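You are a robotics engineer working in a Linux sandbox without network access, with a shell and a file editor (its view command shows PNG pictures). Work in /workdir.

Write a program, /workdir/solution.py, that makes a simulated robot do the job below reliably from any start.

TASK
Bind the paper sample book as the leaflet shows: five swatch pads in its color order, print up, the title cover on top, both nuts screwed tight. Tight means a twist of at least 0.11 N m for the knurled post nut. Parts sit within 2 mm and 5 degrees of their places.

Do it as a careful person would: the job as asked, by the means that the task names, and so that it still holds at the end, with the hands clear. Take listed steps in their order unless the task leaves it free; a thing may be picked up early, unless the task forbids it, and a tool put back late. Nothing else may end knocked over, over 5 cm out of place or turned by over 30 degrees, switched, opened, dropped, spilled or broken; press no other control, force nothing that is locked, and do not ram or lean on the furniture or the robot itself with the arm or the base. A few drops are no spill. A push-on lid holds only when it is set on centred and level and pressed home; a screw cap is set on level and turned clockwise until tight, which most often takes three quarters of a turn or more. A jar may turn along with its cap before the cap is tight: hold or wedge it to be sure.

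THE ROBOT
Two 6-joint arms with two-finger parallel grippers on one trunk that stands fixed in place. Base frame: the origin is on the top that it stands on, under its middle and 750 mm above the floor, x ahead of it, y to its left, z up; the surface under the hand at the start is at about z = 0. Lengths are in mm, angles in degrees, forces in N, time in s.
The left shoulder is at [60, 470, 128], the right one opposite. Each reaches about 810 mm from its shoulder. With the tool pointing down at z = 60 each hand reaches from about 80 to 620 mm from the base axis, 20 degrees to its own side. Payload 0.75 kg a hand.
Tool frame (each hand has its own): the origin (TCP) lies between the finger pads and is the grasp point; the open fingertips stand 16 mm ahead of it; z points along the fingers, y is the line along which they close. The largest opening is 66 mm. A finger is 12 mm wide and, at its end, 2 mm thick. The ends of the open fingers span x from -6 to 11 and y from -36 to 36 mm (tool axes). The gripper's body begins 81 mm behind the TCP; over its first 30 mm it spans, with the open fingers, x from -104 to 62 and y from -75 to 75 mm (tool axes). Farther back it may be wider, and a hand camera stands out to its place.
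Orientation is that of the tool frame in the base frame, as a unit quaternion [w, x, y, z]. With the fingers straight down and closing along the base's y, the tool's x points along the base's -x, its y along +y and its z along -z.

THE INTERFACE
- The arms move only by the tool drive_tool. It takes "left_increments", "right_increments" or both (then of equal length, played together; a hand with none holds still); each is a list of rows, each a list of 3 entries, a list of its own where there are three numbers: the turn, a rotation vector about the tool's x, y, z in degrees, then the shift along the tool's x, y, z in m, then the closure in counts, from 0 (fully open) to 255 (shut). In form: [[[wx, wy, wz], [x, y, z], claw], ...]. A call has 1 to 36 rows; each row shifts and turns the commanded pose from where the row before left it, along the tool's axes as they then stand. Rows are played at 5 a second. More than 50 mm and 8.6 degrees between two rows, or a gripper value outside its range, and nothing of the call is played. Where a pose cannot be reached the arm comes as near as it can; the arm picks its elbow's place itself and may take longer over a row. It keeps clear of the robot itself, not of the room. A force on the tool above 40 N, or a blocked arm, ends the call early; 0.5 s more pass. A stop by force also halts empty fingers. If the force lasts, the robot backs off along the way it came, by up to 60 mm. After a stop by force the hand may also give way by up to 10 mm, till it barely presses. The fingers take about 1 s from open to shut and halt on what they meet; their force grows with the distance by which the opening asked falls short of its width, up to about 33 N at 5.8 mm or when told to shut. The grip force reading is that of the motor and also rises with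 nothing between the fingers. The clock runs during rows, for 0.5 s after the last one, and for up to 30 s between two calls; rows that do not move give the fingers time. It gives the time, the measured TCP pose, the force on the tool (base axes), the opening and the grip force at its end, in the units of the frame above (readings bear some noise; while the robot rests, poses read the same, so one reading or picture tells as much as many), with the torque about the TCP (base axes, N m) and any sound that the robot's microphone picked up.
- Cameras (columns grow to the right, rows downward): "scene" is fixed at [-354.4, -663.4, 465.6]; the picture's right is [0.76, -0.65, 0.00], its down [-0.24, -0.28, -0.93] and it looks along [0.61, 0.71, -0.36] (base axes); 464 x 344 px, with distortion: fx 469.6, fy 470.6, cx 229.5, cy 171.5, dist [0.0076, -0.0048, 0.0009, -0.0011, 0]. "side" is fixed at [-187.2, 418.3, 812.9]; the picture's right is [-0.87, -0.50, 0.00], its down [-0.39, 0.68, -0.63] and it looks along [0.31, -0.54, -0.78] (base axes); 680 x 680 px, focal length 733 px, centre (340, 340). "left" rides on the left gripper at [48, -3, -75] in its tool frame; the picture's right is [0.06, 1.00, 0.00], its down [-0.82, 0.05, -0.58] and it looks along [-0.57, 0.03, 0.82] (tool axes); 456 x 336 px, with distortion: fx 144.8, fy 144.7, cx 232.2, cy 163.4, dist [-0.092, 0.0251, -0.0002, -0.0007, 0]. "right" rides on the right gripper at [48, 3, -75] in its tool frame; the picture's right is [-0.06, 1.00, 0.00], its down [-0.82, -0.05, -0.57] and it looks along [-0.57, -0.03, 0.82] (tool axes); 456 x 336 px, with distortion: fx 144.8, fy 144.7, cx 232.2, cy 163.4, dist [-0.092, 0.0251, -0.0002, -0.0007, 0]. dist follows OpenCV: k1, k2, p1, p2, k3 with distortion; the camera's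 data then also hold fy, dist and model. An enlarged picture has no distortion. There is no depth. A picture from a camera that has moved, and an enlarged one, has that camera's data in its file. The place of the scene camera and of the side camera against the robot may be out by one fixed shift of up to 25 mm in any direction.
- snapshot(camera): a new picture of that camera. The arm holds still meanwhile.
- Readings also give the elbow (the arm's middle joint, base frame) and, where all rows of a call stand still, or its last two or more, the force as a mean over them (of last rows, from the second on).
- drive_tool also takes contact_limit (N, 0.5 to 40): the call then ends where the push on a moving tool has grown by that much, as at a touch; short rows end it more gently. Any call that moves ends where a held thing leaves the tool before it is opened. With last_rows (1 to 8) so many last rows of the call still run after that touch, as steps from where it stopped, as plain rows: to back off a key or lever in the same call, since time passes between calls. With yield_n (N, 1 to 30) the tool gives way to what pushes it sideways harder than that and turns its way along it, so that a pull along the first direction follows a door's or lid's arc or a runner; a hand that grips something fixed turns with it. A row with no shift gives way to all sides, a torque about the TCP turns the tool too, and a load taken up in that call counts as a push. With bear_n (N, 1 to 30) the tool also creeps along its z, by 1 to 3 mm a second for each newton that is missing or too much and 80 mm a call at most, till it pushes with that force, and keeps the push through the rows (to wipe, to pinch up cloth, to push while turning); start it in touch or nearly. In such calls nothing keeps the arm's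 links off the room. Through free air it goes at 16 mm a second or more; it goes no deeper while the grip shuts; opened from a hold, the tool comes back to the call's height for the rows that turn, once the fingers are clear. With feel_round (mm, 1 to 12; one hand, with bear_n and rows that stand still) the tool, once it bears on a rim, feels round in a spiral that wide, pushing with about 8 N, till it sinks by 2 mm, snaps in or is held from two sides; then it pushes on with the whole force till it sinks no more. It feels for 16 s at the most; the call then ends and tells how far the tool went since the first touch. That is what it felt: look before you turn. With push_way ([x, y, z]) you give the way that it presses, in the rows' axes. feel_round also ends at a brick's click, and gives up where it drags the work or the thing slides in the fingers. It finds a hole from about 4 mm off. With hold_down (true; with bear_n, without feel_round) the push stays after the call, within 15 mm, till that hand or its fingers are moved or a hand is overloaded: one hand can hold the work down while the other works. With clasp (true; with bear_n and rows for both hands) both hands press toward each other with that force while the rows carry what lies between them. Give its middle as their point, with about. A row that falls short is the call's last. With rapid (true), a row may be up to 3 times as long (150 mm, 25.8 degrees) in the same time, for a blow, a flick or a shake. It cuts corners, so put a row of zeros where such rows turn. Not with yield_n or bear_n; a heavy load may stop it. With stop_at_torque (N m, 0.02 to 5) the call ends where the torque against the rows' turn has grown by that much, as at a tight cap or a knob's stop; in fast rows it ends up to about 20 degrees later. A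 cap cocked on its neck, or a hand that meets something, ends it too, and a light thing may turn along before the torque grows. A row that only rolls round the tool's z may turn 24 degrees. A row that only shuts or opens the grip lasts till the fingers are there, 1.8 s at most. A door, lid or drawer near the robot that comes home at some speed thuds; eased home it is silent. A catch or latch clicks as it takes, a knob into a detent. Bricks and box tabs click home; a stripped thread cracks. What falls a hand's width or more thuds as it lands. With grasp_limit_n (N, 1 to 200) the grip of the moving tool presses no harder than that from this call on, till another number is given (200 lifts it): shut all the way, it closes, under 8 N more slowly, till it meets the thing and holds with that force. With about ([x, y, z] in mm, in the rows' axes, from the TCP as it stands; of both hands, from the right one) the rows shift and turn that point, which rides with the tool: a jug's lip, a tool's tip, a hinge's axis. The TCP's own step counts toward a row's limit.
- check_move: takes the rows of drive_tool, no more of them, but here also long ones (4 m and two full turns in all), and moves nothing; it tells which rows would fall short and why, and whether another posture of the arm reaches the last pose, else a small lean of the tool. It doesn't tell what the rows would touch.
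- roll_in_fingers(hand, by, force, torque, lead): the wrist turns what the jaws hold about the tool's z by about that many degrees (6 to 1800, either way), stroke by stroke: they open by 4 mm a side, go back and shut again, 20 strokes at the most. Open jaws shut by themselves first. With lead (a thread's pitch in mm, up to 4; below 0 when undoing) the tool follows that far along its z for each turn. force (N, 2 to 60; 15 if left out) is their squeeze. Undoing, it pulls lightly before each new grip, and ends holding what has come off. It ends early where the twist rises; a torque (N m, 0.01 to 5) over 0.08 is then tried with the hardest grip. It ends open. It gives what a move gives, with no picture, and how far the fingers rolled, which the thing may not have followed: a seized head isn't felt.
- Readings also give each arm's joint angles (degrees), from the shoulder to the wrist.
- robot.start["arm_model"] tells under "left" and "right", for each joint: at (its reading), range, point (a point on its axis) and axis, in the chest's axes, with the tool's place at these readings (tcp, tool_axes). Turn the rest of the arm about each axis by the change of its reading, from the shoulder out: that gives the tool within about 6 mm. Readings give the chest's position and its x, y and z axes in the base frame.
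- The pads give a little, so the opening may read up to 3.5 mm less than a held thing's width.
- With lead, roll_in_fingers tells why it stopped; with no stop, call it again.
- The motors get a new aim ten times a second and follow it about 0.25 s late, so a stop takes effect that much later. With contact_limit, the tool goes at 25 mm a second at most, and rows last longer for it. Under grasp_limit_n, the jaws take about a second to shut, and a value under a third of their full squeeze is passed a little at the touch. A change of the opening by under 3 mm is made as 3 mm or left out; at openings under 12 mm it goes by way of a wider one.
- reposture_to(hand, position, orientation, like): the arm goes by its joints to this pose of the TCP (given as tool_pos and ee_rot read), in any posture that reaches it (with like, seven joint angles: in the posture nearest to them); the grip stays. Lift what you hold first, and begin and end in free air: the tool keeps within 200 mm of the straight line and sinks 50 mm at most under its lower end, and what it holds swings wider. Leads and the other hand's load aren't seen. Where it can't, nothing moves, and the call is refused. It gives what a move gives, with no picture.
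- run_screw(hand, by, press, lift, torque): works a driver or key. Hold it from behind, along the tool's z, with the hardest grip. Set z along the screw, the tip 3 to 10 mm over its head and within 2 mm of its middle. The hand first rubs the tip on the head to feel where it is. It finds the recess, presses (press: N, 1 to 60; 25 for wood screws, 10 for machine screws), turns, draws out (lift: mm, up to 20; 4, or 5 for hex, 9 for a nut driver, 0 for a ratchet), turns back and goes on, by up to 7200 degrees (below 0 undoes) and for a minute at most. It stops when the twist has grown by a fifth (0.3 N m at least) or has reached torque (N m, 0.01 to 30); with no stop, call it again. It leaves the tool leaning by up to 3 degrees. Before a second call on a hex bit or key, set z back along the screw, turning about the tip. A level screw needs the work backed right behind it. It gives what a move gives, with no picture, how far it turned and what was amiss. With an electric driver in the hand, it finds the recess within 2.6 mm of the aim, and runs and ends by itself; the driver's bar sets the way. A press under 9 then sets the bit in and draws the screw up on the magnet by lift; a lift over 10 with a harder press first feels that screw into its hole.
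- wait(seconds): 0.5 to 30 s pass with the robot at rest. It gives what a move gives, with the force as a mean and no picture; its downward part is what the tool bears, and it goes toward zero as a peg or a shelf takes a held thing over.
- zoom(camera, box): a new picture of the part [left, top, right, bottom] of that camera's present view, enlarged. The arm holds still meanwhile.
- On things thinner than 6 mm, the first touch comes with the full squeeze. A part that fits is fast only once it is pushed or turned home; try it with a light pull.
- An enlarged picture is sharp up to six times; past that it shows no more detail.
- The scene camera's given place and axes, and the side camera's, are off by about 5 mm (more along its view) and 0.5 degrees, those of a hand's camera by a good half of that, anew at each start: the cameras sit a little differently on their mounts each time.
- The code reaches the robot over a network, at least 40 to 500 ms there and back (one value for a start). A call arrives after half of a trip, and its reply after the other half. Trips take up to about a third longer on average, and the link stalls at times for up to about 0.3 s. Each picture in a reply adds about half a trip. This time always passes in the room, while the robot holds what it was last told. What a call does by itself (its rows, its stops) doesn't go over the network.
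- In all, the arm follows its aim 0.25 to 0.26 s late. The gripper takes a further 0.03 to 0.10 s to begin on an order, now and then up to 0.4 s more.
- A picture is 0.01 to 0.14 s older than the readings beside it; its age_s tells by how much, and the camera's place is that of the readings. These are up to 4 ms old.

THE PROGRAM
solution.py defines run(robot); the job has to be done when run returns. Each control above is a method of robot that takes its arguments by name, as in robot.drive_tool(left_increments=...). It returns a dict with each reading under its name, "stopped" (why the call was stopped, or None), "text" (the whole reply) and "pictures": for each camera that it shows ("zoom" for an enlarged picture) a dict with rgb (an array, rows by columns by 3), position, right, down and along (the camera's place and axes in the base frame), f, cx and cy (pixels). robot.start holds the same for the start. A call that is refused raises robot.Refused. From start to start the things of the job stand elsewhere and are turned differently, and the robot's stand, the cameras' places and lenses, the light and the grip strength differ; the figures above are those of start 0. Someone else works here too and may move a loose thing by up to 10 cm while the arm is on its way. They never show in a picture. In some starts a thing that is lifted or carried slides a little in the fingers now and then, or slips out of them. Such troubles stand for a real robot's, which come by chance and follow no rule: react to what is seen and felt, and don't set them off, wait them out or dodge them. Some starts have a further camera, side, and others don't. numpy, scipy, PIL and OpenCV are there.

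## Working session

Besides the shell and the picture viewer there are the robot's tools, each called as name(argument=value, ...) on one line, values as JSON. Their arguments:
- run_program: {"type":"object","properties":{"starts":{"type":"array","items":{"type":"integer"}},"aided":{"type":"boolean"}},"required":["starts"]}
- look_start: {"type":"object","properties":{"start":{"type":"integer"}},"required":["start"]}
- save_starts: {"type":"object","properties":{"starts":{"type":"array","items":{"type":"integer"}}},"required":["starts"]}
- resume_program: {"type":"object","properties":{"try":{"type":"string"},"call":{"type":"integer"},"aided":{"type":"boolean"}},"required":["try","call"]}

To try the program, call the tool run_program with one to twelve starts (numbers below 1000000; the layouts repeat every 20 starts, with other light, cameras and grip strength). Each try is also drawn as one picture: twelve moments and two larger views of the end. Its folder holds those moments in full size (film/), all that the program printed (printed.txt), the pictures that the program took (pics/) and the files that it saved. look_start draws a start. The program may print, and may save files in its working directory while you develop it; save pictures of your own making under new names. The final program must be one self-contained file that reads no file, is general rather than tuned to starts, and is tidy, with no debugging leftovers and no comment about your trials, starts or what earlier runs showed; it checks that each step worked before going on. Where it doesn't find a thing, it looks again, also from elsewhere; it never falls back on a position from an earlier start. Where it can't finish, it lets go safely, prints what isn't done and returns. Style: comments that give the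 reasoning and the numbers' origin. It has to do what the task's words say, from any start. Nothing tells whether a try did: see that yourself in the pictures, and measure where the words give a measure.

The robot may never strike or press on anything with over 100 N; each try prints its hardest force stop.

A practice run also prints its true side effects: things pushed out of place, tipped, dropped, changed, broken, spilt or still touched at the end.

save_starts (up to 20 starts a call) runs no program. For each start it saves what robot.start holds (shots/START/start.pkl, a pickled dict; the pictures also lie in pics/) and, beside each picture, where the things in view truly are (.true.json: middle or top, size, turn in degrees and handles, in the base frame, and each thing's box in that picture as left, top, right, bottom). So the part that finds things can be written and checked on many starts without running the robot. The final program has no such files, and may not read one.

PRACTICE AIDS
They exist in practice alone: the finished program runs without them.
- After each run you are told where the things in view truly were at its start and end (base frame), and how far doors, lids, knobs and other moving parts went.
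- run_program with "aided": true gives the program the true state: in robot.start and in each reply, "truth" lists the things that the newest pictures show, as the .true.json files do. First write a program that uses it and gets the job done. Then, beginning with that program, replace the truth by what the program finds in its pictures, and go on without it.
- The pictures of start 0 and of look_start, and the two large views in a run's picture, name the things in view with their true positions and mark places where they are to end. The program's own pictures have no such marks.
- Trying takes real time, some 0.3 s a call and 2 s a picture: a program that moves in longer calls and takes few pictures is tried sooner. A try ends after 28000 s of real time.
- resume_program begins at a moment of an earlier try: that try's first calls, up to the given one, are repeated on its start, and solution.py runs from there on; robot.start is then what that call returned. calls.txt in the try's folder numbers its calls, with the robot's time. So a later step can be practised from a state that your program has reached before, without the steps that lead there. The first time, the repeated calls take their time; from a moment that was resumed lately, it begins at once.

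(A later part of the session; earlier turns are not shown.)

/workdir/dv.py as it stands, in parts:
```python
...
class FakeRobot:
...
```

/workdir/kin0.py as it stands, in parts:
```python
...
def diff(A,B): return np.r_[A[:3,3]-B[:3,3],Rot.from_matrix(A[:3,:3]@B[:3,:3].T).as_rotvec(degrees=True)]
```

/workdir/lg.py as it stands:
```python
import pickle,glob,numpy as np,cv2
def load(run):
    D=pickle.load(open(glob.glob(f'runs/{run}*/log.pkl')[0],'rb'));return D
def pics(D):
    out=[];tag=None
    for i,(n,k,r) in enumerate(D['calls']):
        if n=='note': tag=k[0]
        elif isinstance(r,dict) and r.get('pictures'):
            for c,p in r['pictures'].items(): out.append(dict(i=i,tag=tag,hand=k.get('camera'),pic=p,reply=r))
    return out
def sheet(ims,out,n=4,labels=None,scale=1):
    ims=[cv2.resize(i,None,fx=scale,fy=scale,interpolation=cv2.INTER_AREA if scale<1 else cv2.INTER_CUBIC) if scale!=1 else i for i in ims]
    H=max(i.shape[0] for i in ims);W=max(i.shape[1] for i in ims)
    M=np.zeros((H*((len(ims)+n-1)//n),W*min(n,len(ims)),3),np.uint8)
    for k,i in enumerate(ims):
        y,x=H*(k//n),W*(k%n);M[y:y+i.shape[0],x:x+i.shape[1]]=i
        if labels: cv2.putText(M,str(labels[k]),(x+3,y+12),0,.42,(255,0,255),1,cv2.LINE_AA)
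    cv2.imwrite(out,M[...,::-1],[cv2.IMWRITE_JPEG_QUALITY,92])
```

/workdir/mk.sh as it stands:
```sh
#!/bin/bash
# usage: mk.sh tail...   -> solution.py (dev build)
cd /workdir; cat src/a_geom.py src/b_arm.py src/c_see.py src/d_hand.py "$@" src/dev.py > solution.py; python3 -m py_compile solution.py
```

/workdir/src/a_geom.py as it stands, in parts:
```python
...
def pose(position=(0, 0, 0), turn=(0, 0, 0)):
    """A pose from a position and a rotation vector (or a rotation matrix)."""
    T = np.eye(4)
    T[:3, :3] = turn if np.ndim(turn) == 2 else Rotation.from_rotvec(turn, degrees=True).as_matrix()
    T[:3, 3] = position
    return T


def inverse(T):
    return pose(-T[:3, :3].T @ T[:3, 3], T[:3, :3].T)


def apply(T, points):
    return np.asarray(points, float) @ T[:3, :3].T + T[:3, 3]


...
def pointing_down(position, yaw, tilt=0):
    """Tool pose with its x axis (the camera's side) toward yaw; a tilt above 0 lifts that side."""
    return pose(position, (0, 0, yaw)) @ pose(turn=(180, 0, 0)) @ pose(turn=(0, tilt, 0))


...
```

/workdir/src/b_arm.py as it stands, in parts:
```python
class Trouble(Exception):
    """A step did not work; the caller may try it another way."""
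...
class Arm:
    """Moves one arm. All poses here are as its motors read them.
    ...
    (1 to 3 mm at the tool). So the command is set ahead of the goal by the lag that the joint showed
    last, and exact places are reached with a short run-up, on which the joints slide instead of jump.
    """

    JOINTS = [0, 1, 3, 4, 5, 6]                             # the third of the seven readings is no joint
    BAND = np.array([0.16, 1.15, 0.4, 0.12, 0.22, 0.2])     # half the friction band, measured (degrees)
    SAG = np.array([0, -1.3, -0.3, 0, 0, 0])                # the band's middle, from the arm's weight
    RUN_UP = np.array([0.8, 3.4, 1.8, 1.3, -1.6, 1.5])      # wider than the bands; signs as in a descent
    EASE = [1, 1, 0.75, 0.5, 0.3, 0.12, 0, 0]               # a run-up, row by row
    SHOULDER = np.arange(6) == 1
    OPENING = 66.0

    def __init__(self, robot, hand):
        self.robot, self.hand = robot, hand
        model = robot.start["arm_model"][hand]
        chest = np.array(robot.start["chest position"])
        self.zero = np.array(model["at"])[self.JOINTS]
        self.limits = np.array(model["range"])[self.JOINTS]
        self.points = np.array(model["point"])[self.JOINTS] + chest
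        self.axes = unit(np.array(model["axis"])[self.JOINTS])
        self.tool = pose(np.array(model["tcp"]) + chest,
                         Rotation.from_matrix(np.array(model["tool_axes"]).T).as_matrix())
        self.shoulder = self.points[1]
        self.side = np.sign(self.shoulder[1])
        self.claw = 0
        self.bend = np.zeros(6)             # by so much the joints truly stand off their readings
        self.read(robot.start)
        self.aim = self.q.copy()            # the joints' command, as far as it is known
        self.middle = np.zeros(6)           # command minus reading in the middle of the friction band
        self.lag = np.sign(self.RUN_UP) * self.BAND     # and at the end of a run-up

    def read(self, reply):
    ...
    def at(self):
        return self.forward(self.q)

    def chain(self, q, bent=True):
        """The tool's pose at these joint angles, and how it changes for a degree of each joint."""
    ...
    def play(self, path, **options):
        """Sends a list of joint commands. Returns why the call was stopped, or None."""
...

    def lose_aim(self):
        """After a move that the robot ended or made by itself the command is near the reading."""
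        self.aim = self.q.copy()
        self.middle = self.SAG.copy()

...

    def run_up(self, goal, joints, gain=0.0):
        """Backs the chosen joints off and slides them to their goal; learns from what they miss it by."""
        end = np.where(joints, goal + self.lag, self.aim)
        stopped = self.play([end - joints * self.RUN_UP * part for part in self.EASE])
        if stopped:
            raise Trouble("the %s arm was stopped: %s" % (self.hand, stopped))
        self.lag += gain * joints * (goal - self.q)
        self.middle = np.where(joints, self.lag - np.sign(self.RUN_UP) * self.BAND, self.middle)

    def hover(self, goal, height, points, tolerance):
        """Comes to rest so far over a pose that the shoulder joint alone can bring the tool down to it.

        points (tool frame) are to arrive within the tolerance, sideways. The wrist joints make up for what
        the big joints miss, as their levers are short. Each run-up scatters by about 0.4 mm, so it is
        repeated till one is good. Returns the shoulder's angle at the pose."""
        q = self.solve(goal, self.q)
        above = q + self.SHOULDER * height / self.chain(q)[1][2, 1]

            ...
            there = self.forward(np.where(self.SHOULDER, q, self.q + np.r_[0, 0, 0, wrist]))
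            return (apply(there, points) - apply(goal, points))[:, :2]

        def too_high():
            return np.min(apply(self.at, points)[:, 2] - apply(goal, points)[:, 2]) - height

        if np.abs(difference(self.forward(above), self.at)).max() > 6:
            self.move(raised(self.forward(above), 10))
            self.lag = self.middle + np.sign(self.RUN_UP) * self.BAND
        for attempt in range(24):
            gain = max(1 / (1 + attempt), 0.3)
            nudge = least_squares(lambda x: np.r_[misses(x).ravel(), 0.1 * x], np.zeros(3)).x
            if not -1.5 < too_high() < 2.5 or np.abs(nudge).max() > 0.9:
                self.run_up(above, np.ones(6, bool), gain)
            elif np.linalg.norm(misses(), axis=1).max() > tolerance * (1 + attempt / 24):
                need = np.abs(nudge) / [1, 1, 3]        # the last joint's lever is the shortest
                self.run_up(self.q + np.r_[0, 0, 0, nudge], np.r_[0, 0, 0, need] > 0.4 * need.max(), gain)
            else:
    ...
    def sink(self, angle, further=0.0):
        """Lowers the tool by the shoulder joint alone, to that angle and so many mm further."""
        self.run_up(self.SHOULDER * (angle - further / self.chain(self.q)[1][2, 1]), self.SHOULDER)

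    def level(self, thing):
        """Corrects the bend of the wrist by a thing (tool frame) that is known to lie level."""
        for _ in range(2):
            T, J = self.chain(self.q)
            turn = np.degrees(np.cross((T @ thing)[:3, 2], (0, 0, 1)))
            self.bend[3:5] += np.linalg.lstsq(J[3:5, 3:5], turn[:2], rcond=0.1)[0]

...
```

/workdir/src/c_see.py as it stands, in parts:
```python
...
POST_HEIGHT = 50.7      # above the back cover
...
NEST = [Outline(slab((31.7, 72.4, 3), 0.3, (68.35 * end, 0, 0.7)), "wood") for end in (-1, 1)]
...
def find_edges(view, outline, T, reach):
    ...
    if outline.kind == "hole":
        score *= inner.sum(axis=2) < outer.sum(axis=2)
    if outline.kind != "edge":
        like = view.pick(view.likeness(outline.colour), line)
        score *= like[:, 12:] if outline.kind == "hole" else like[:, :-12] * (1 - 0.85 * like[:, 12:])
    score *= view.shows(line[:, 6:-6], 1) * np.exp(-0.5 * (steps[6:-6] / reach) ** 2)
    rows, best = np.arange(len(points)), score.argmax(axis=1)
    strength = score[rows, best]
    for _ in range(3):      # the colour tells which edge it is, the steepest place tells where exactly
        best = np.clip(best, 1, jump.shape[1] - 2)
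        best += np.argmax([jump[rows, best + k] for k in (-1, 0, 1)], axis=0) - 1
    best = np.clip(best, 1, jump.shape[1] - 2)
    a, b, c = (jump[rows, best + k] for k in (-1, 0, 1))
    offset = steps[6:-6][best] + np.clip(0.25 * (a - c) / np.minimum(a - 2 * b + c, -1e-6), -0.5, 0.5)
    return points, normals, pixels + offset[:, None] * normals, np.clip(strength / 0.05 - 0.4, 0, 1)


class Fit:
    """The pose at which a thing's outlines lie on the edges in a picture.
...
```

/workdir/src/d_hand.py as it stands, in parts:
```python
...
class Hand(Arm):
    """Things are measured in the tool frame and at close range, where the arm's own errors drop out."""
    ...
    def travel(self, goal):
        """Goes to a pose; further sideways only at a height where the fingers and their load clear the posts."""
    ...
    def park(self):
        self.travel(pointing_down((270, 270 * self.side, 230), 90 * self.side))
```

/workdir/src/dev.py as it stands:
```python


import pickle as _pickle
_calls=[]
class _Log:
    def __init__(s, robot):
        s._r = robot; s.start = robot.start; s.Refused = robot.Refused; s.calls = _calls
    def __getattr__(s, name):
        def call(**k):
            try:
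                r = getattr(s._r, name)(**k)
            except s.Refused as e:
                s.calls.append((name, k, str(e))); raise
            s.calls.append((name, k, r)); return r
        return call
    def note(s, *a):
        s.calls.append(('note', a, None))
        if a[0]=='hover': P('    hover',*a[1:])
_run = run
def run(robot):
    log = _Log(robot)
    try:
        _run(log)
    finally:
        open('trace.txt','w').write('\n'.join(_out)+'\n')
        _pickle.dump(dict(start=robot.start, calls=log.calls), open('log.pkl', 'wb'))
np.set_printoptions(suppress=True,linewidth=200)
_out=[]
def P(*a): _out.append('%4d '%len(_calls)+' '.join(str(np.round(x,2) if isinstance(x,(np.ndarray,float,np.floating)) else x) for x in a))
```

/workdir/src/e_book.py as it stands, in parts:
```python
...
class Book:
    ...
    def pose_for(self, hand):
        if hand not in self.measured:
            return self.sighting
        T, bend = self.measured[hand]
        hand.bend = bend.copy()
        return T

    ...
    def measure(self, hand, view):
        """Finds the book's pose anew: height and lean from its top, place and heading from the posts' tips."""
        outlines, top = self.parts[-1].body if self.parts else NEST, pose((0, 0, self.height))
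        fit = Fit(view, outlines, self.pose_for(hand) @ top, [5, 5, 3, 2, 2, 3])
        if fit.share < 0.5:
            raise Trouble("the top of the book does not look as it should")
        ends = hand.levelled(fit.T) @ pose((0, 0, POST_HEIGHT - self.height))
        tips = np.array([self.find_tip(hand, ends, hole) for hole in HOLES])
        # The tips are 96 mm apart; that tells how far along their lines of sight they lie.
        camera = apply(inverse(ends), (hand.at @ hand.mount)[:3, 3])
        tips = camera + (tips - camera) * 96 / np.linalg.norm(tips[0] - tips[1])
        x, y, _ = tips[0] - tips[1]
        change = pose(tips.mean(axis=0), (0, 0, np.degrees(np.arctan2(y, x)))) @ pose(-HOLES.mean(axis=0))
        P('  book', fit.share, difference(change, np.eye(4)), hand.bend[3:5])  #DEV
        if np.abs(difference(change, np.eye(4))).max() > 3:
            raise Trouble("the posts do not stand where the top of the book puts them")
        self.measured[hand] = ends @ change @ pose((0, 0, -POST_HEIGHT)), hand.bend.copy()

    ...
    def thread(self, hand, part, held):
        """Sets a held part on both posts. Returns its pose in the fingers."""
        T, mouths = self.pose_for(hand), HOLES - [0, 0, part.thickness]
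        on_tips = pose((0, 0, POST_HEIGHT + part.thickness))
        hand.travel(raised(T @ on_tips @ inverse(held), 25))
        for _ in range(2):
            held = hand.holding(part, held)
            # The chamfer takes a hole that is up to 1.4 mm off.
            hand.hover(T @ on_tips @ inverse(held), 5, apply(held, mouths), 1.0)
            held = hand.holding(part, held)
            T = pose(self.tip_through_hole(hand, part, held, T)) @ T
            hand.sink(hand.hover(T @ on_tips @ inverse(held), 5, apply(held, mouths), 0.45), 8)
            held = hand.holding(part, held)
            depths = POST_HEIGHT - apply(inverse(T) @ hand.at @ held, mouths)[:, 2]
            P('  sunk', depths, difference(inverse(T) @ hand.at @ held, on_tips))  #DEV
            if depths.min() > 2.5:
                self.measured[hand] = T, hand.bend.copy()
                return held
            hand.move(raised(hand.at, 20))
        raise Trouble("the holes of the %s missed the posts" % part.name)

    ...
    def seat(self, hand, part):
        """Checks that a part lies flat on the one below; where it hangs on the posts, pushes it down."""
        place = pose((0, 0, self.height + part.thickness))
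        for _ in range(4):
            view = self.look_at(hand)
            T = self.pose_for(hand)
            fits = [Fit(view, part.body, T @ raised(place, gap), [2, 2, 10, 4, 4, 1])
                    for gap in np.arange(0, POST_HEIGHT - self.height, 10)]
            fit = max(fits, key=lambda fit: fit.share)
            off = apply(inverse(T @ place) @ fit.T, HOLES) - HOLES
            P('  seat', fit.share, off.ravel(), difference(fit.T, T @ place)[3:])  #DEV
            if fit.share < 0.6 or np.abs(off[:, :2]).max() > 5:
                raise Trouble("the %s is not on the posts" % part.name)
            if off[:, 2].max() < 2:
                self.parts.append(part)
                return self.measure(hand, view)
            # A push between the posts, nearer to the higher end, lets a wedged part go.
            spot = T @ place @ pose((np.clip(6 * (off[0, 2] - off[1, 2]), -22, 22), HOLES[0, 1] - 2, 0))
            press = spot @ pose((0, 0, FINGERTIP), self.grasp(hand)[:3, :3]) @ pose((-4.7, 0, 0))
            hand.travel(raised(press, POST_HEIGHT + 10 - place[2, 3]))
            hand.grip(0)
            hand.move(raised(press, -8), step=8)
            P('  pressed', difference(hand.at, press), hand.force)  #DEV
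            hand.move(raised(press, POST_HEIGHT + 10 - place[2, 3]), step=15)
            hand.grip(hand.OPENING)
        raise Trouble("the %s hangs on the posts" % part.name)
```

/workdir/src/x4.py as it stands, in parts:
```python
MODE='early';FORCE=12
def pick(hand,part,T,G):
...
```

```bash
cd /workdir && cat > t11.py <<'E'
from dv import *
D=load('014_start111');a=Arm(FakeRobot(D['start']),'left');Q=[];Jn=[]
for i,(n,k,r) in enumerate(D['calls']):
    if n=='drive_tool' and 113<=i<=159:
        a.read(r);Q.append(a.q.copy());Jn.append(np.array(r['left_joint angles'])[a.JOINTS])
Q=np.array(Q);Jn=np.array(Jn);print((Q-Jn).mean(0),(Q-Jn).std(0),Jn.std(0),Q.std(0))
print(np.c_[Jn,Q][24:34])
# the resting hand
print(np.array([r['right_tool_pos']+r['right_joint angles'] for n,k,r in D['calls'][113:125] if n=='drive_tool']))
print(np.array([r['chest position'] for n,k,r in D['calls'][113:125] if n=='drive_tool']))
E
python3 t11.py
```

```text
[ 0.01 -0.02  0.05 -0.01 -0.03  0.01] [0.03 0.07 0.12 0.06 0.1  0.05] [0.12 0.23 0.35 0.11 0.35 0.24] [0.12 0.24 0.34 0.1  0.36 0.25]
[[ 73.5   39.4   51.3   -3.4   88.3  -13.6   73.51  39.32  51.57  -3.51  88.14 -13.61]
 [ 73.5   39.4   51.7   -3.4   87.9  -13.6   73.49  39.47  51.7   -3.36  87.9  -13.62]
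 [ 73.5   39.4   51.7   -3.4   88.5  -13.6   73.53  39.32  51.92  -3.38  88.24 -13.59]
 [ 73.7   39.2   52.    -3.5   87.8  -13.3   73.72  39.14  51.99  -3.47  87.75 -13.31]
 [ 73.7   39.3   51.1   -3.3   89.   -13.5   73.71  39.27  51.13  -3.38  89.09 -13.46]
 [ 73.7   39.3   51.3   -3.4   88.5  -13.5   73.68  39.15  51.48  -3.42  88.35 -13.46]
 [ 73.6   39.3   51.3   -3.5   88.7  -13.5   73.62  39.24  51.33  -3.4   88.65 -13.53]
 [ 73.4   39.5   51.2   -3.4   88.3  -13.9   73.35  39.48  51.32  -3.35  88.26 -13.95]
 [ 73.4   39.5   51.    -3.4   89.   -13.7   73.39  39.5   50.99  -3.28  88.92 -13.77]
 [ 73.4   39.5   51.1   -3.5   88.6  -13.7   73.47  39.55  51.08  -3.5   88.65 -13.67]]
[[ 269.8 -271.1  232.2   43.3  -13.7    0.   104.     0.3   89.   -46.8]
 [ 269.8 -271.1  232.1   43.3  -13.7    0.   104.     0.3   89.   -46.8]
 [ 269.8 -271.1  232.1   43.3  -13.7    0.   104.     0.3   89.   -46.8]
 [ 269.8 -271.1  232.1   43.3  -13.7    0.   104.     0.3   89.   -46.8]
 [ 269.8 -271.1  232.1   43.3  -13.7    0.   104.1    0.3   89.   -46.8]
 [ 269.8 -271.1  232.1   43.3  -13.7    0.   104.1    0.3   89.   -46.8]
 [ 269.8 -271.1  232.1   43.3  -13.7    0.   104.1    0.3   89.   -46.8]
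 [ 269.8 -271.1  232.1   43.3  -13.7    0.   104.1    0.3   89.   -46.8]
 [ 269.8 -271.1  232.1   43.3  -13.7    0.   104.1    0.3   89.   -46.8]
 [ 269.8 -271.2  232.1   43.3  -13.7    0.   104.1    0.3   89.   -46.8]
 [ 269.8 -271.2  232.1   43.3  -13.7    0.   104.1    0.3   89.   -46.8]
 [ 269.8 -271.2  232.1   43.3  -13.7    0.   104.1    0.3   89.   -46.8]]
[[  0.   -0.1 128.1]
 [  0.   -0.1 128.1]
 [  0.   -0.1 128.1]
 [  0.   -0.1 128.1]
 [  0.   -0.1 128.1]
 [  0.   -0.1 128.1]
 [  0.   -0.1 128.1]
 [  0.   -0.1 128.1]
 [  0.   -0.1 128.1]
 [  0.   -0.1 128.1]
 [  0.   -0.1 128.1]
 [  0.   -0.1 128.1]]
```

```bash
cd /workdir && cat > src/x6.py <<'E'
def run(robot):
    a=Hand(robot,'left');a.park()
    a.travel(pointing_down((230,-40,130),93))
    end=a.aim.copy()
    DITH=np.array([1,-.8,.64,-.5,.4,-.3,.24,-.18,.12,-.08,.04,0,0])
    def jr(): return np.array(a.reply['left_joint angles'])[a.JOINTS]
    def series(name,fn,n=10,prep=True):
        if prep: a.play([end-a.RUN_UP*x*.6 for x in DITH])
        Q=[a.q.copy()];J=[jr()];X=[a.at[:3,3]]
        for k in range(n):
            fn(k);Q.append(a.q.copy());J.append(jr());X.append(a.at[:3,3])
        P(name,'dq',np.diff(Q,axis=0).std(0),'dj',np.diff(J,axis=0).std(0),'dx',np.diff(X,axis=0).std(0),'net',J[-1]-J[0])
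    S=a.SHOULDER
    series('zero1',lambda k:a.play([end]))
    series('zero8',lambda k:a.play([end]*8))
    series('tiny',lambda k:a.play([end+S*.01,end]))
    series('small',lambda k:a.play([end+S*.2,end]))
    series('mid',lambda k:a.play([end+S*.8,end]))
    series('mid+still',lambda k:a.play([end+S*.8,end,end,end,end]))
    series('mid slow',lambda k:a.play([end+S*x for x in(.2,.4,.6,.8,.6,.4,.2,0)]))
    series('big',lambda k:a.play([end-S*3,end-S*3,end]))
    series('big slow',lambda k:a.play([end-S*x for x in np.r_[np.linspace(0,3,8),np.linspace(3,0,12)]]))
    series('big limit',lambda k:a.play([end-S*3,end-S*3,end],contact_limit=39))
    series('roll',lambda k:a.play([end+np.r_[0,0,0,0,0,5],end]))
    series('wait',lambda k:a.read(robot.wait(seconds=1)))
    series('dith',lambda k:a.play([end-a.RUN_UP*x*.6 for x in DITH]))
    series('dith long',lambda k:a.play([end-a.RUN_UP*.6*(1-i/28)**1.5*(-1)**i for i in range(29)]))
    a.park()
E
./mk.sh src/x6.py
```

```text
(no output)
```

run_program(starts=[111])

```text
start 111: the program ran to its end; ended at 397 s after 157 calls; force stops 1, the hardest at 52 N; side effects: none; picture: runs/015_start111/film.png
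truly, at the start (base frame, mm): purple swatch pad middle [322.0, 190.0, 24.0], turned -87.0 degrees; green swatch pad middle [152.0, 181.0, 24.0], turned -87.0 degrees; yellow swatch pad middle [178.0, -269.0, 24.0], turned -87.0 degrees; orange swatch pad middle [348.0, -259.0, 24.0], turned 93.0 degrees; red swatch pad middle [237.0, 186.0, 24.0], turned 93.0 degrees; title cover middle [335.0, -34.0, 21.0], turned -87.0 degrees; knurled post nut middle [139.0, -20.0, 19.0], turned -104.0 degrees; knurled post nut middle [85.0, -100.0, 7.0], turned -51.0 degrees; back cover middle [225.0, -40.0, 38.0], turned -87.0 degrees; sample book board middle [250.0, -39.0, 10.0], turned -87.0 degrees; leaflet middle [520.0, -94.0, 133.0], turned -91.0 degrees; white swatch pad middle [263.0, -264.0, 24.0], turned -87.0 degrees
truly, at the end (base frame, mm): purple swatch pad middle [322.0, 190.0, 24.0], turned -87.0 degrees; green swatch pad middle [152.0, 181.0, 24.0], turned -87.0 degrees; yellow swatch pad middle [178.0, -269.0, 24.0], turned -87.0 degrees; orange swatch pad middle [348.0, -259.0, 24.0], turned 93.0 degrees; red swatch pad middle [237.0, 186.0, 24.0], turned 93.0 degrees; title cover middle [335.0, -34.0, 21.0], turned -87.0 degrees; knurled post nut middle [139.0, -20.0, 19.0], turned -104.0 degrees; knurled post nut middle [85.0, -100.0, 7.0], turned -51.0 degrees; back cover middle [225.0, -40.0, 38.0], turned -87.0 degrees; sample book board middle [250.0, -39.0, 10.0], turned -87.0 degrees; leaflet middle [520.0, -94.0, 133.0], turned -91.0 degrees; white swatch pad middle [263.0, -264.0, 24.0], turned -87.0 degrees; tied bouquet middle [513.0, 622.0, 221.0], turned -90.0 degrees
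```

```bash
cd /workdir && cat runs/015_start111/trace.txt; grep -n -i "stop" runs/015_start111/calls.txt | head
```

```text
  13 zero1 dq [0.01 0.02 0.04 0.01 0.05 0.01] dj [0. 0. 0. 0. 0. 0.] dx [0.03 0.   0.  ] net [0. 0. 0. 0. 0. 0.]
  24 zero8 dq [0.   0.01 0.01 0.   0.01 0.02] dj [0.   0.   0.   0.   0.03 0.  ] dx [0.03 0.03 0.03] net [0.  0.  0.  0.  0.1 0. ]
  35 tiny dq [0.   0.   0.01 0.   0.01 0.  ] dj [0. 0. 0. 0. 0. 0.] dx [0.03 0.   0.03] net [0. 0. 0. 0. 0. 0.]
  46 small dq [0.02 0.05 0.05 0.06 0.1  0.02] dj [0.04 0.   0.05 0.05 0.16 0.  ] dx [0.36 0.24 0.18] net [ 0.   0.  -0.1 -0.1  0.4  0. ]
  57 mid dq [0.03 0.04 0.06 0.09 0.08 0.1 ] dj [0.05 0.03 0.04 0.07 0.08 0.09] dx [0.14 0.18 0.13] net [-0.1  0.1  0.   0.1 -0.3 -0.2]
  68 mid+still dq [0.02 0.04 0.05 0.04 0.13 0.06] dj [0.   0.   0.06 0.05 0.16 0.06] dx [0.24 0.32 0.29] net [ 0.   0.   0.3  0.1 -0.7  0.3]
  79 mid slow dq [0.04 0.04 0.1  0.1  0.26 0.11] dj [0.03 0.   0.09 0.09 0.24 0.09] dx [0.29 0.57 0.35] net [-0.1  0.   0.   0.  -0.3 -0.1]
  90 big dq [0.04 0.17 0.16 0.11 0.21 0.13] dj [0.05 0.16 0.18 0.09 0.21 0.11] dx [0.43 0.52 0.75] net [ 0.1 -0.5  0.2  0.   0.   0.1]
 101 big slow dq [0.04 0.1  0.1  0.05 0.12 0.19] dj [0.03 0.14 0.12 0.09 0.14 0.1 ] dx [0.29 0.31 0.65] net [-0.1 -0.3 -0.5 -0.2  0.6 -0.4]
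 112 big limit dq [0.04 0.17 0.25 0.11 0.23 0.1 ] dj [0.07 0.14 0.21 0.12 0.2  0.12] dx [0.37 0.44 0.56] net [-0.1 -0.5  0.   0.2  0.  -0.2]
 123 roll dq [0.07 0.05 0.08 0.11 0.09 0.34] dj [0.09 0.   0.03 0.12 0.08 0.34] dx [0.34 0.17 0.06] net [ 0.2  0.  -0.1 -0.1  0.   1. ]
 134 wait dq [0.   0.01 0.01 0.   0.   0.  ] dj [0. 0. 0. 0. 0. 0.] dx [0.   0.03 0.  ] net [0. 0. 0. 0. 0. 0.]
 145 dith dq [0.06 0.13 0.23 0.11 0.28 0.17] dj [0.08 0.13 0.25 0.08 0.23 0.13] dx [0.97 0.85 0.56] net [ 0.1  0.2 -0.2  0.1  0.2 -0.1]
 156 dith long dq [0.06 0.19 0.3  0.11 0.16 0.24] dj [0.09 0.13 0.22 0.12 0.17 0.21] dx [0.69 0.71 0.25] net [ 0.2  0.3 -0.7 -0.3  0.4  0.8]
```

```bash
cd /workdir && python3 - <<'E'
from lg import *
D=load('015_start111')
for i,(n,k,r) in enumerate(D['calls']):
    if isinstance(r,dict) and r.get('stopped'): print(i,n,{a:b for a,b in k.items() if 'incr' not in a},r['stopped'],r['left_tool_pos'],r['left_wrist_force']);print(r['text'][:600])
print([ (i,r['left_wrist_force']) for i,(n,k,r) in enumerate(D['calls']) if 100<=i<=113])
E
head -c 600 runs/015_start111/printed.txt; sed -n 100,106p runs/015_start111/calls.txt | cut -c1-200
```

```text
1 drive_tool {} stopped in row 11 (left hand): the force on the tool passed its limit at 52 N (the readings are from after the stop) (hand on the other arm); the commanded pose is now the measured one [262.8, 46.1, 154.7] [3.8, -5.4, 5.6]
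clock: 7.3
left_tool_pos: [262.8, 46.1, 154.7]
left_ee_rot: [-0.003, 0.661, 0.75, 0.015]
left_wrist_force: [3.8, -5.4, 5.6]
left_moment: [-0.65, 0.03, 0.14]
left_gripper_width: 65.9
left_grip_force: 0.0
left_joint angles: [65.1, 23.5, 0.0, 71.2, -1.5, 86.3, -17.7]
left_elbow: [133.1, 311.9, 379.0]
left hand out of reach, approached as far as the arm can: row 10 (row 10: the arm would meet the other arm; short by 9.0 mm and 0.0 degrees)
right_tool_pos: [303.3, -109.7, 264.9]
right_ee_rot: [0.007, 0.023, 0.999, -0.042]
right_wrist_force: [3.0, -0.2, -0.4]
right_moment: [-0.32, 0.02, 0.04]
right_
[(100, [-2.6, 12.6, -1.8]), (101, [-2.5, 9.6, -5.6]), (102, [-2.2, 8.6, -2.9]), (103, [-0.8, 4.9, -1.2]), (104, [-0.4, 4.9, -1.7]), (105, [0.2, 3.6, -1.1]), (106, [0.1, 3.4, -1.0]), (107, [-0.5, 3.1, -0.4]), (108, [-2.0, 5.7, -2.1]), (109, [-2.9, 12.8, -1.4]), (110, [-4.4, 10.3, -1.6]), (111, [-1.8, 9.0, -1.3]), (112, [-2.2, 8.3, -1.4]), (113, [-0.6, 5.7, 0.4])]
100 210.0 s drive_tool
101 214.9 s drive_tool
102 218.3 s drive_tool
103 221.3 s drive_tool
104 224.4 s drive_tool
105 227.4 s drive_tool
106 230.4 s drive_tool
```

```bash
cd /workdir && python3 - <<'E'
import re
s=open('src/b_arm.py').read()
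old=s[s.index('    def run_up('):s.index('    def hover(')]
new='''    def run_up(self, goal, joints, gain):
        """Backs the chosen joints off and slides them to their goal; learns from what they miss it by.

        All commands end in the middle of their bands, where the next rows' scatter moves the joints least."""
        side = joints * np.sign(self.RUN_UP) * self.BAND
        rest = np.where(joints, goal, self.q) + self.middle
        self.play_through([rest + side - joints * self.RUN_UP * part for part in self.EASE] + [rest])
        self.middle += gain * joints * (goal - self.q)

'''
s=s.replace(old,new)
s=s.replace('''    def lose_aim(self):''','''    def play_through(self, path):
        stopped = self.play(path)
        if stopped:
            raise Trouble("the %s arm was stopped: %s" % (self.hand, stopped))

    def lose_aim(self):''')
s=s.replace('''        self.lag = np.sign(self.RUN_UP) * self.BAND     # and at the end of a run-up
''','')
s=s.replace('''            self.lag = self.middle + np.sign(self.RUN_UP) * self.BAND
''','')
s=s.replace('''        """Lowers the tool by the shoulder joint alone, to that angle and so many mm further."""
        self.run_up(self.SHOULDER * (angle - further / self.chain(self.q)[1][2, 1]), self.SHOULDER)
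''','''        """Lowers the tool by the shoulder joint alone, in one row, to that angle and so many mm further."""
        angle += self.middle[1] + self.BAND[1] - further / self.chain(self.q)[1][2, 1]
        self.play_through([np.where(self.SHOULDER, angle, self.aim)] * 2)
''')
s=s.replace("EASE = [1, 1, 0.75, 0.5, 0.3, 0.12, 0, 0] ","EASE = [1, 1, 0.65, 0.35, 0.12, 0, 0, 0]  ")
open('src/b_arm.py','w').write(s)
s=open('src/e_book.py').read()
s=s.replace('''        outlines, top = self.parts[-1].body if self.parts else NEST, pose((0, 0, self.height))
        fit = Fit(view, outlines, self.pose_for(hand) @ top, [5, 5, 3, 2, 2, 3])
''','''        # A single pad is hard to tell from the back cover's rim round it, but it leaves the nest in view.
        outlines, height = (self.parts[-1].body, self.height) if len(self.parts) > 1 else (NEST, 0)
        fit = Fit(view, outlines, self.pose_for(hand) @ pose((0, 0, height)), [5, 5, 3, 2, 2, 3])
''').replace("pose((0, 0, POST_HEIGHT - self.height))\n        tips","pose((0, 0, POST_HEIGHT - height))\n        tips")
s=s.replace("if off[:, 2].max() < 2:","if off[:, 2].max() < (2 if self.parts else 4.5):")
s=s.replace('''            hand.sink(hand.hover(T @ on_tips @ inverse(held), 5, apply(held, mouths), 0.45), 8)
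''','''            angle = hand.hover(T @ on_tips @ inverse(held), 4, apply(held, mouths), 0.45)
            hand.sink(angle, 8)
''').replace("for _ in range(2):\n            held = hand.holding","for _ in range(3):\n            held = hand.holding").replace("inverse(held), 5, apply(held, mouths), 1.0","inverse(held), 4, apply(held, mouths), 1.0")
open('src/e_book.py','w').write(s)
s=open('src/x4.py').read().replace("MODE='early';FORCE=12","MODE='grip';FORCE=25");open('src/x4.py','w').write(s)
E
./mk.sh src/e_book.py src/x4.py && sed -n '/def run_up/,/def level/p' src/b_arm.py
```

```text
    def run_up(self, goal, joints, gain):
        """Backs the chosen joints off and slides them to their goal; learns from what they miss it by.

        All commands end in the middle of their bands, where the next rows' scatter moves the joints least."""
        side = joints * np.sign(self.RUN_UP) * self.BAND
        rest = np.where(joints, goal, self.q) + self.middle
        self.play_through([rest + side - joints * self.RUN_UP * part for part in self.EASE] + [rest])
        self.middle += gain * joints * (goal - self.q)

    def hover(self, goal, height, points, tolerance):
        """Comes to rest so far over a pose that the shoulder joint alone can bring the tool down to it.

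        points (tool frame) are to arrive within the tolerance, sideways. The wrist joints make up for what
        the big joints miss, as their levers are short. Each run-up scatters by about 0.4 mm, so it is
        repeated till one is good. Returns the shoulder's angle at the pose."""
        q = self.solve(goal, self.q)
        above = q + self.SHOULDER * height / self.chain(q)[1][2, 1]

        def misses(wrist=(0, 0, 0)):
            there = self.forward(np.where(self.SHOULDER, q, self.q + np.r_[0, 0, 0, wrist]))
            return (apply(there, points) - apply(goal, points))[:, :2]

        def too_high():
            return np.min(apply(self.at, points)[:, 2] - apply(goal, points)[:, 2]) - height

        if np.abs(difference(self.forward(above), self.at)).max() > 6:
            self.move(raised(self.forward(above), 10))
        for attempt in range(24):
            gain = max(1 / (1 + attempt), 0.3)
            nudge = least_squares(lambda x: np.r_[misses(x).ravel(), 0.1 * x], np.zeros(3)).x
            if not -1.5 < too_high() < 2.5 or np.abs(nudge).max() > 0.9:
                self.run_up(above, np.ones(6, bool), gain)
            elif np.linalg.norm(misses(), axis=1).max() > tolerance * (1 + attempt / 24):
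                need = np.abs(nudge) / [1, 1, 3]        # the last joint's lever is the shortest
                self.run_up(self.q + np.r_[0, 0, 0, nudge], np.r_[0, 0, 0, need] > 0.4 * need.max(), gain)
            else:
                break
        self.note('hover', attempt, np.linalg.norm(misses(), axis=1).max(), too_high())  #DEV
        return q[1]

    def sink(self, angle, further=0.0):
        """Lowers the tool by the shoulder joint alone, in one row, to that angle and so many mm further."""
        angle += self.middle[1] + self.BAND[1] - further / self.chain(self.q)[1][2, 1]
        self.play_through([np.where(self.SHOULDER, angle, self.aim)] * 2)

    def level(self, thing):
```

run_program(starts=[5,111,6], aided=true)

```text
start 5: the program ran to its end; ended at 601 s after 314 calls; force stops 2, the hardest at 54 N; side effects: none; picture: runs/016_start5/film.png
truly, at the start (base frame, mm): purple swatch pad middle [322.0, 190.0, 24.0], turned -87.0 degrees; green swatch pad middle [152.0, 181.0, 24.0], turned -87.0 degrees; yellow swatch pad middle [178.0, -269.0, 24.0], turned -87.0 degrees; orange swatch pad middle [348.0, -259.0, 24.0], turned 93.0 degrees; red swatch pad middle [237.0, 186.0, 24.0], turned 93.0 degrees; title cover middle [335.0, -34.0, 21.0], turned -87.0 degrees; knurled post nut middle [58.0, -139.0, 7.0], turned 139.0 degrees; knurled post nut middle [133.0, -164.0, 19.0], turned -37.0 degrees; white swatch pad middle [263.0, -264.0, 24.0], turned -87.0 degrees; leaflet middle [518.0, 11.0, 133.0], turned -90.0 degrees; sample book board middle [250.0, -39.0, 10.0], turned -87.0 degrees; back cover middle [225.0, -40.0, 38.0], turned -87.0 degrees
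truly, at the end (base frame, mm): purple swatch pad middle [226.0, -40.0, 18.0], turned -87.0 degrees; green swatch pad middle [226.0, -39.0, 26.0], turned -87.0 degrees; yellow swatch pad middle [226.0, -39.0, 34.0], turned -87.0 degrees; orange swatch pad middle [226.0, -39.0, 42.0], turned -87.0 degrees; red swatch pad middle [225.0, -40.0, 50.0], turned -87.0 degrees; title cover middle [226.0, -39.0, 56.0], turned -87.0 degrees; knurled post nut middle [58.0, -139.0, 7.0], turned 139.0 degrees; knurled post nut middle [133.0, -164.0, 19.0], turned -37.0 degrees; white swatch pad middle [263.0, -264.0, 24.0], turned -87.0 degrees; back cover middle [226.0, -40.0, 38.0], turned -87.0 degrees; sample book board middle [250.0, -39.0, 10.0], turned -87.0 degrees; leaflet middle [518.0, 11.0, 133.0], turned -90.0 degrees; tied bouquet middle [513.0, 622.0, 221.0], turned -90.0 degrees; glass jar middle [497.0, 615.0, 79.0], turned -90.0 degrees

start 111: the program ran to its end; ended at 606 s after 332 calls; force stops 0; side effects: none; picture: runs/016_start111/film.png
truly, at the start (base frame, mm): purple swatch pad middle [322.0, 190.0, 24.0], turned -87.0 degrees; green swatch pad middle [152.0, 181.0, 24.0], turned -87.0 degrees; yellow swatch pad middle [178.0, -269.0, 24.0], turned -87.0 degrees; orange swatch pad middle [348.0, -259.0, 24.0], turned 93.0 degrees; red swatch pad middle [237.0, 186.0, 24.0], turned 93.0 degrees; title cover middle [335.0, -34.0, 21.0], turned -87.0 degrees; knurled post nut middle [139.0, -20.0, 19.0], turned -104.0 degrees; knurled post nut middle [85.0, -100.0, 7.0], turned -51.0 degrees; back cover middle [225.0, -40.0, 38.0], turned -87.0 degrees; sample book board middle [250.0, -39.0, 10.0], turned -87.0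 degrees; leaflet middle [520.0, -94.0, 133.0], turned -91.0 degrees; white swatch pad middle [263.0, -264.0, 24.0], turned -87.0 degrees
truly, at the end (base frame, mm): purple swatch pad middle [226.0, -40.0, 18.0], turned -86.0 degrees; green swatch pad middle [226.0, -40.0, 26.0], turned -87.0 degrees; yellow swatch pad middle [226.0, -41.0, 34.0], turned -87.0 degrees; orange swatch pad middle [226.0, -40.0, 42.0], turned -87.0 degrees; red swatch pad middle [227.0, -41.0, 50.0], turned -87.0 degrees; title cover middle [227.0, -39.0, 58.0], turned -87.0 degrees; knurled post nut middle [139.0, -20.0, 19.0], turned -104.0 degrees; knurled post nut middle [85.0, -100.0, 7.0], turned -51.0 degrees; white swatch pad middle [263.0, -264.0, 24.0], turned -87.0 degrees; back cover middle [226.0, -40.0, 38.0], turned -87.0 degrees; sample book board middle [250.0, -39.0, 10.0], turned -87.0 degrees; leaflet middle [520.0, -94.0, 133.0], turned -91.0 degrees; tied bouquet middle [513.0, 622.0, 221.0], turned -90.0 degrees; glass jar middle [497.0, 615.0, 79.0], turned -90.0 degrees

start 6: the program ran to its end; ended at 538 s after 313 calls; force stops 0; side effects: none; picture: runs/016_start6/film.png
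truly, at the start (base frame, mm): purple swatch pad middle [322.0, 190.0, 24.0], turned -87.0 degrees; green swatch pad middle [152.0, 181.0, 24.0], turned -87.0 degrees; yellow swatch pad middle [178.0, -269.0, 24.0], turned -87.0 degrees; orange swatch pad middle [348.0, -259.0, 24.0], turned 93.0 degrees; red swatch pad middle [237.0, 186.0, 24.0], turned 93.0 degrees; title cover middle [335.0, -34.0, 21.0], turned -87.0 degrees; knurled post nut middle [109.0, -140.0, 9.0], turned -102.0 degrees; knurled post nut middle [103.0, -80.0, 7.0], turned -18.0 degrees; white swatch pad middle [263.0, -264.0, 24.0], turned -87.0 degrees; leaflet middle [538.0, 66.0, 133.0], turned -86.0 degrees; sample book board middle [250.0, -39.0, 10.0], turned -87.0 degrees; back cover middle [225.0, -40.0, 38.0], turned -87.0 degrees
truly, at the end (base frame, mm): purple swatch pad middle [225.0, -39.0, 18.0], turned -87.0 degrees; green swatch pad middle [226.0, -40.0, 26.0], turned -87.0 degrees; yellow swatch pad middle [226.0, -39.0, 34.0], turned -87.0 degrees; orange swatch pad middle [225.0, -40.0, 42.0], turned -87.0 degrees; red swatch pad middle [225.0, -39.0, 50.0], turned -86.0 degrees; title cover middle [226.0, -39.0, 56.0], turned -87.0 degrees; knurled post nut middle [109.0, -140.0, 9.0], turned -102.0 degrees; knurled post nut middle [103.0, -80.0, 7.0], turned -18.0 degrees; white swatch pad middle [263.0, -264.0, 24.0], turned -87.0 degrees; back cover middle [225.0, -39.0, 38.0], turned -87.0 degrees; sample book board middle [250.0, -39.0, 10.0], turned -87.0 degrees; leaflet middle [538.0, 66.0, 133.0], turned -86.0 degrees; tied bouquet middle [513.0, 622.0, 221.0], turned -90.0 degrees; glass jar middle [497.0, 615.0, 79.0], turned -90.0 degrees
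```

```bash
cd /workdir && cat > st.py <<'E'
from lg import *
import sys
for run in sys.argv[1:]:
  D=load(run)
  for i,(n,k,r) in enumerate(D['calls']):
    if isinstance(r,dict) and r.get('stopped'): print(run,i,n,{a:b for a,b in k.items() if 'incr' not in a},r['stopped'])
E
python3 st.py 016_start5; grep -v "held\|part" runs/016_start5/trace.txt | cut -c1-130; echo; tail -22 runs/016_start111/trace.txt | cut -c1-130; grep -h "sunk\|down\|press" runs/016_start{111,6}/trace.txt | cut -c1-130
```

```text
016_start5 201 drive_tool {} stopped in row 8 (right hand): the force on the tool passed its limit at 54 N (the readings are from after the stop); the commanded pose is now the measured one
016_start5 214 drive_tool {} stopped in row 8 (right hand): the force on the tool passed its limit at 52 N (the readings are from after the stop); the commanded pose is now the measured one
   8 purple 6.0
  20   book 0.67 [ 1.25  0.3   0.41  0.    0.   -0.23] [-2.44  2.53]
  29     hover 1 0.52 -1.05
  31   grip [ 0.15  0.55 -0.99 -0.14 -0.1   0.1 ] 22.2 49.0
  40     hover 2 0.94 -0.57
  46   through 0.23 [ 0.29  0.1  -0.  ]
  50     hover 3 0.49 1.21
  54   sunk [11.35 10.13] [ -0.14  -0.56 -10.75   0.03   0.72  -0.33]
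  58   down [ 0.59 -0.89  1.59  0.62  0.4  -0.02] [ 0.  -2.5  4. ]
  63   seat 0.91 [-0.75 -1.91  4.19 -0.73 -1.92  2.11] [-1.24 -0.78  0.01]
  67   book 0.72 [ 0.02 -0.97  0.54  0.    0.    0.13] [-2.12  1.58]
  67 green 82.0
  76     hover 1 0.37 -1.41
  78   grip [-1.05  0.42 -1.37  0.11  0.15  0.06] 22.8 49.0
  89     hover 4 0.78 2.01
  95   through 0.21 [-0.45  1.32 -0.  ]
 100     hover 4 0.2 -1.47
 104   sunk [7.47 7.2 ] [-0.15 -0.14 -7.11 -0.81  0.16 -0.03]
 108   down [-0.01  0.34  0.85 -0.09 -0.3  -0.21] [ 0.9 -2.3  3.4]
 113   seat 0.97 [-0.03  1.5   0.54 -0.03  0.34  0.68] [ 0.09 -0.6   0.69]
 117   book 0.97 [ 0.39  0.71 -0.46  0.    0.    0.01] [-1.75  1.6 ]
 117 yellow 12.7
 131   book 0.97 [ 0.4   0.02 -0.48  0.    0.   -0.15] [-1.5   1.28]
 152     hover 13 0.42 -1.39
 154   grip [-0.52  0.07  0.02 -0.18  0.15  0.11] 22.0 49.0
 167     hover 6 1.08 -1.26
 173   through 0.17 [ 0.26 -0.25 -0.  ]
 184     hover 10 0.39 1.36
 188   sunk [6.47 7.51] [ 0.59  0.14 -6.82 -0.6  -0.62  0.22]
 192   down [-0.63  0.25 20.06  6.57 -6.02  0.03] [-2.8 -7.7 20. ]
 197   seat 1.0 [-0.27  0.16 26.83  0.18  0.83 17.58] [-5.42 -5.38 -0.14]
 202   pressed [-1.42  0.08 24.62  1.19 -0.24 -0.1 ] [-3.  -4.6 -1.6]
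 210   seat 1.0 [-0.93 -0.   26.75 -0.45  0.91 17.25] [-5.58 -5.21 -0.29]
 215   pressed [ 1.08 -2.72 14.52  0.14 -0.33 -0.08] [-0.2  0.1 -3.7]
 222   seat 0.99 [-0.29  0.56  0.37 -0.29  1.49  0.15] [-0.13 -0.26 -0.56]
 226   book 0.99 [-0.02 -0.31 -0.46  0.    0.   -0.04] [-1.34  1.19]
 226 orange 333.0
 238     hover 4 1.36 -0.69
 240   grip [ 0.31 -0.19  0.73  0.15  0.66 -0.39] 22.8 49.0
 249     hover 2 0.4 0.4
 255   through 0.18 [ 0.52 -0.53  0.  ]
 264     hover 8 0.55 1.12
 268   sunk [7.49 6.92] [ 0.78 -0.01 -7.24  0.15  0.34 -0.12]
 272   down [-0.51 -0.2  18.1   3.17  0.18 -0.12] [-3.  -7.4 19.3]
 277   seat 0.93 [ 0.35  0.24 14.92  0.35  0.39 15.4 ] [ 0.29 -0.49 -0.09]
 282   pressed [ 0.43 -0.47 -0.81  0.28 -0.27  0.15] [ 1.8 -0.1 17.8]
 290   seat 1.0 [-0.89  0.21  0.35 -0.89  0.24  0.44] [ 0.05  0.22 -0.02]
 294   book 1.0 [ 0.2  -0.71 -0.2   0.    0.   -0.06] [-1.53  1.17]
 294 red 157.5
 305   book 0.99 [ 0.03 -0.21 -0.24  0.    0.    0.08] [-1.77  1.46]
 314     hover 1 0.58 -1.11
 316   grip [-0.52 -1.27 -0.25  0.01  0.12 -0.23] 21.9 49.0
 326     hover 3 0.67 1.68
 332   through 0.25 [-0.42 -0.02  0.  ]
 333     hover 0 0.33 1.72
 337   sunk [7.02 6.5 ] [-0.39  0.34 -6.85  0.33  0.31 -0.05]
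 341   down [ 0.81 -0.42  2.55 -0.39  0.01 -0.11] [ 0.5 -2.   3.1]
 346   seat 0.92 [ 0.78 -0.67  0.21  0.78 -0.42  0.11] [-0.06  0.45 -0.15]
 350   book 0.92 [-0.37  0.56 -0.1   0.    0.    0.07] [-2.12  1.39]
 350 title 452.9
 361   book 0.96 [-1.01  0.2  -0.18  0.    0.    0.07] [-1.62  1.36]
 371     hover 2 0.58 1.16
 373   grip [-0.41  0.28 -3.64  0.06  0.01 -0.11] 22.4 53.0
 384     hover 3 0.69 -0.67
 390   through 0.25 [ 0.09 -0.    0.  ]
 392     hover 1 0.39 -0.35
 396   sunk [5.81 7.12] [ 0.73 -0.29 -6.21 -0.92 -0.78  0.1 ]
 400   down [-0.63  0.01  2.84 -0.2   0.16  0.13] [ 3.7  8.4 -0.5]
 405   seat 1.0 [-0.83  0.16  0.39 -0.83  0.01 -0.3 ] [-0.41  0.05  0.09]
 409   book 1.0 [ 0.56 -0.21  0.4   0.    0.   -0.12] [-1.5   0.96]

 350     held 0.83 [-0.04  0.02  0.06  0.1  -0.04  0.02] 49.0
 350   down [ 1.79  0.    2.47 -0.14 -0.24  0.08] [  2.6 -11.3   0.6]
 355   seat 1.0 [ 1.68 -0.05  0.08  1.68  0.26  0.12] [ 0.02  0.11 -0.18]
 359   book 1.0 [-0.44 -0.24 -0.24  0.    0.    0.04] [2.83 1.77]
 359 title 412.9
 370   book 1.0 [-0.34 -0.88  0.63  0.    0.   -0.07] [ 2.16 -2.19]
 376   part [ 3.62 -4.18 -0.71 -0.   -0.    1.91] True
 381     hover 3 0.23 0.5
 383   grip [-0.71  0.69 -2.49  0.25  0.2   0.05] 22.3 53.0
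 389     held 0.91 [-0.11  0.31  0.38 -0.   -0.   -0.02] 53.0
 392     hover 1 0.78 -0.16
 395     held 0.95 [-0.11 -0.05 -0.01 -0.21  0.06  0.02] 53.0
 398   through 0.35 [0.1  0.08 0.  ]
 403     hover 4 0.45 -0.04
 407     held 0.92 [ 0.01  0.03 -0.01  0.26 -0.03 -0.01] 53.0
 407   sunk [7.35 8.5 ] [ 0.74 -0.12 -7.83 -0.33 -0.69 -0.16]
 411     held 0.91 [ 0.07  0.   -0.01 -0.04 -0.02  0.01] 53.0
 411   down [-1.8   0.94  1.53 -0.01  0.13  0.04] [4.1 9.  1. ]
 416   seat 0.9 [-1.94  0.9   1.55 -1.94  0.76  2.08] [ 0.66 -4.11  0.07]
 421   pressed [-0.42  0.23  2.11  0.91 -0.11 -0.23] [-1.  -1.4 22.3]
 429   seat 0.93 [-2.03  0.82  1.6  -2.03  0.86  1.95] [ 0.54 -3.93 -0.03]
 433   book 0.93 [ 0.49 -0.58 -1.92  0.    0.    0.06] [ 5.25 -0.58]
  67   sunk [ 0.17 -0.87] [ 1.69  0.19  0.37 -0.07  0.62  0.15]
  87   sunk [6.83 5.16] [-0.48  0.06 -6.06  0.23  0.99 -0.04]
  91   down [ 1.93 -0.26 40.62  9.59  0.41 -0.02] [-4.  10.5 35.8]
 101   pressed [ 1.67 -4.32 -0.03 -0.34  0.02  0.3 ] [ 0.4  0.7 18.7]
 160   sunk [7.98 6.59] [-1.21 -0.39 -7.18 -0.38  0.83  0.05]
 164   down [ 0.76  0.48  1.23 -0.16  0.82  0.09] [-1.3  4.5  6.8]
 233   sunk [7.21 7.45] [ 0.36 -0.72 -7.24 -0.34 -0.14 -0.08]
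 237   down [ 0.06 -1.12  4.79  4.24 -0.51 -0.14] [0.7 3.7 2.6]
 279   sunk [8.5  7.64] [ 0.83 -0.49 -8.22  0.52  0.51  0.04]
 283   down [-1.69  0.63  1.02 -0.24 -0.33  0.21] [-1.2  2.1  5.4]
 346   sunk [8.23 7.46] [ 0.77 -0.14 -7.93  0.3   0.46  0.17]
 350   down [ 1.79  0.    2.47 -0.14 -0.24  0.08] [  2.6 -11.3   0.6]
 407   sunk [7.35 8.5 ] [ 0.74 -0.12 -7.83 -0.33 -0.69 -0.16]
 411   down [-1.8   0.94  1.53 -0.01  0.13  0.04] [4.1 9.  1. ]
 421   pressed [-0.42  0.23  2.11  0.91 -0.11 -0.23] [-1.  -1.4 22.3]
  60   sunk [6.21 5.11] [-0.52 -0.31 -5.47 -0.71  0.65 -0.1 ]
  64   down [ 0.07 -0.64  1.38  0.54  0.05  0.03] [ 0.4 -3.4  2.5]
 110   sunk [3.04 1.5 ] [-0.44 -0.41 -2.22 -0.18  0.92  0.17]
 135   sunk [8.89 7.58] [-0.54  0.17 -8.1  -0.5   0.78 -0.09]
 139   down [0.51 0.43 2.99 0.13 0.05 0.2 ] [ 1.4 -3.2  3.9]
 220   sunk [5.9  7.43] [ 0.85 -0.34 -6.73  0.24 -0.91  0.24]
 224   down [ 0.26  0.75  0.15 -0.44 -0.04  0.17] [-0.3  0.   2.4]
 268   sunk [8.08 8.06] [ 0.78 -0.11 -8.17  0.37  0.01 -0.13]
 272   down [-0.36  0.49  6.76  0.77 -4.91  0.23] [ 0.2  0.3 11.5]
 282   pressed [ 1.88 -0.49 -1.15  0.44 -0.34 -0.38] [ 0.3 -0.2 19.4]
 336   sunk [7.86 8.  ] [-0.99 -0.3  -7.79 -0.52 -0.09  0.11]
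 340   down [-0.6  -0.11  1.24 -0.23 -0.16  0.28] [ 0.9 -3.1  3. ]
 400   sunk [ 9.17 10.49] [ 0.53  0.23 -9.7  -0.48 -0.79  0.03]
 404   down [-0.33  0.68  0.35  0.03 -0.2   0.04] [ 3.9  7.8 -1.2]
```

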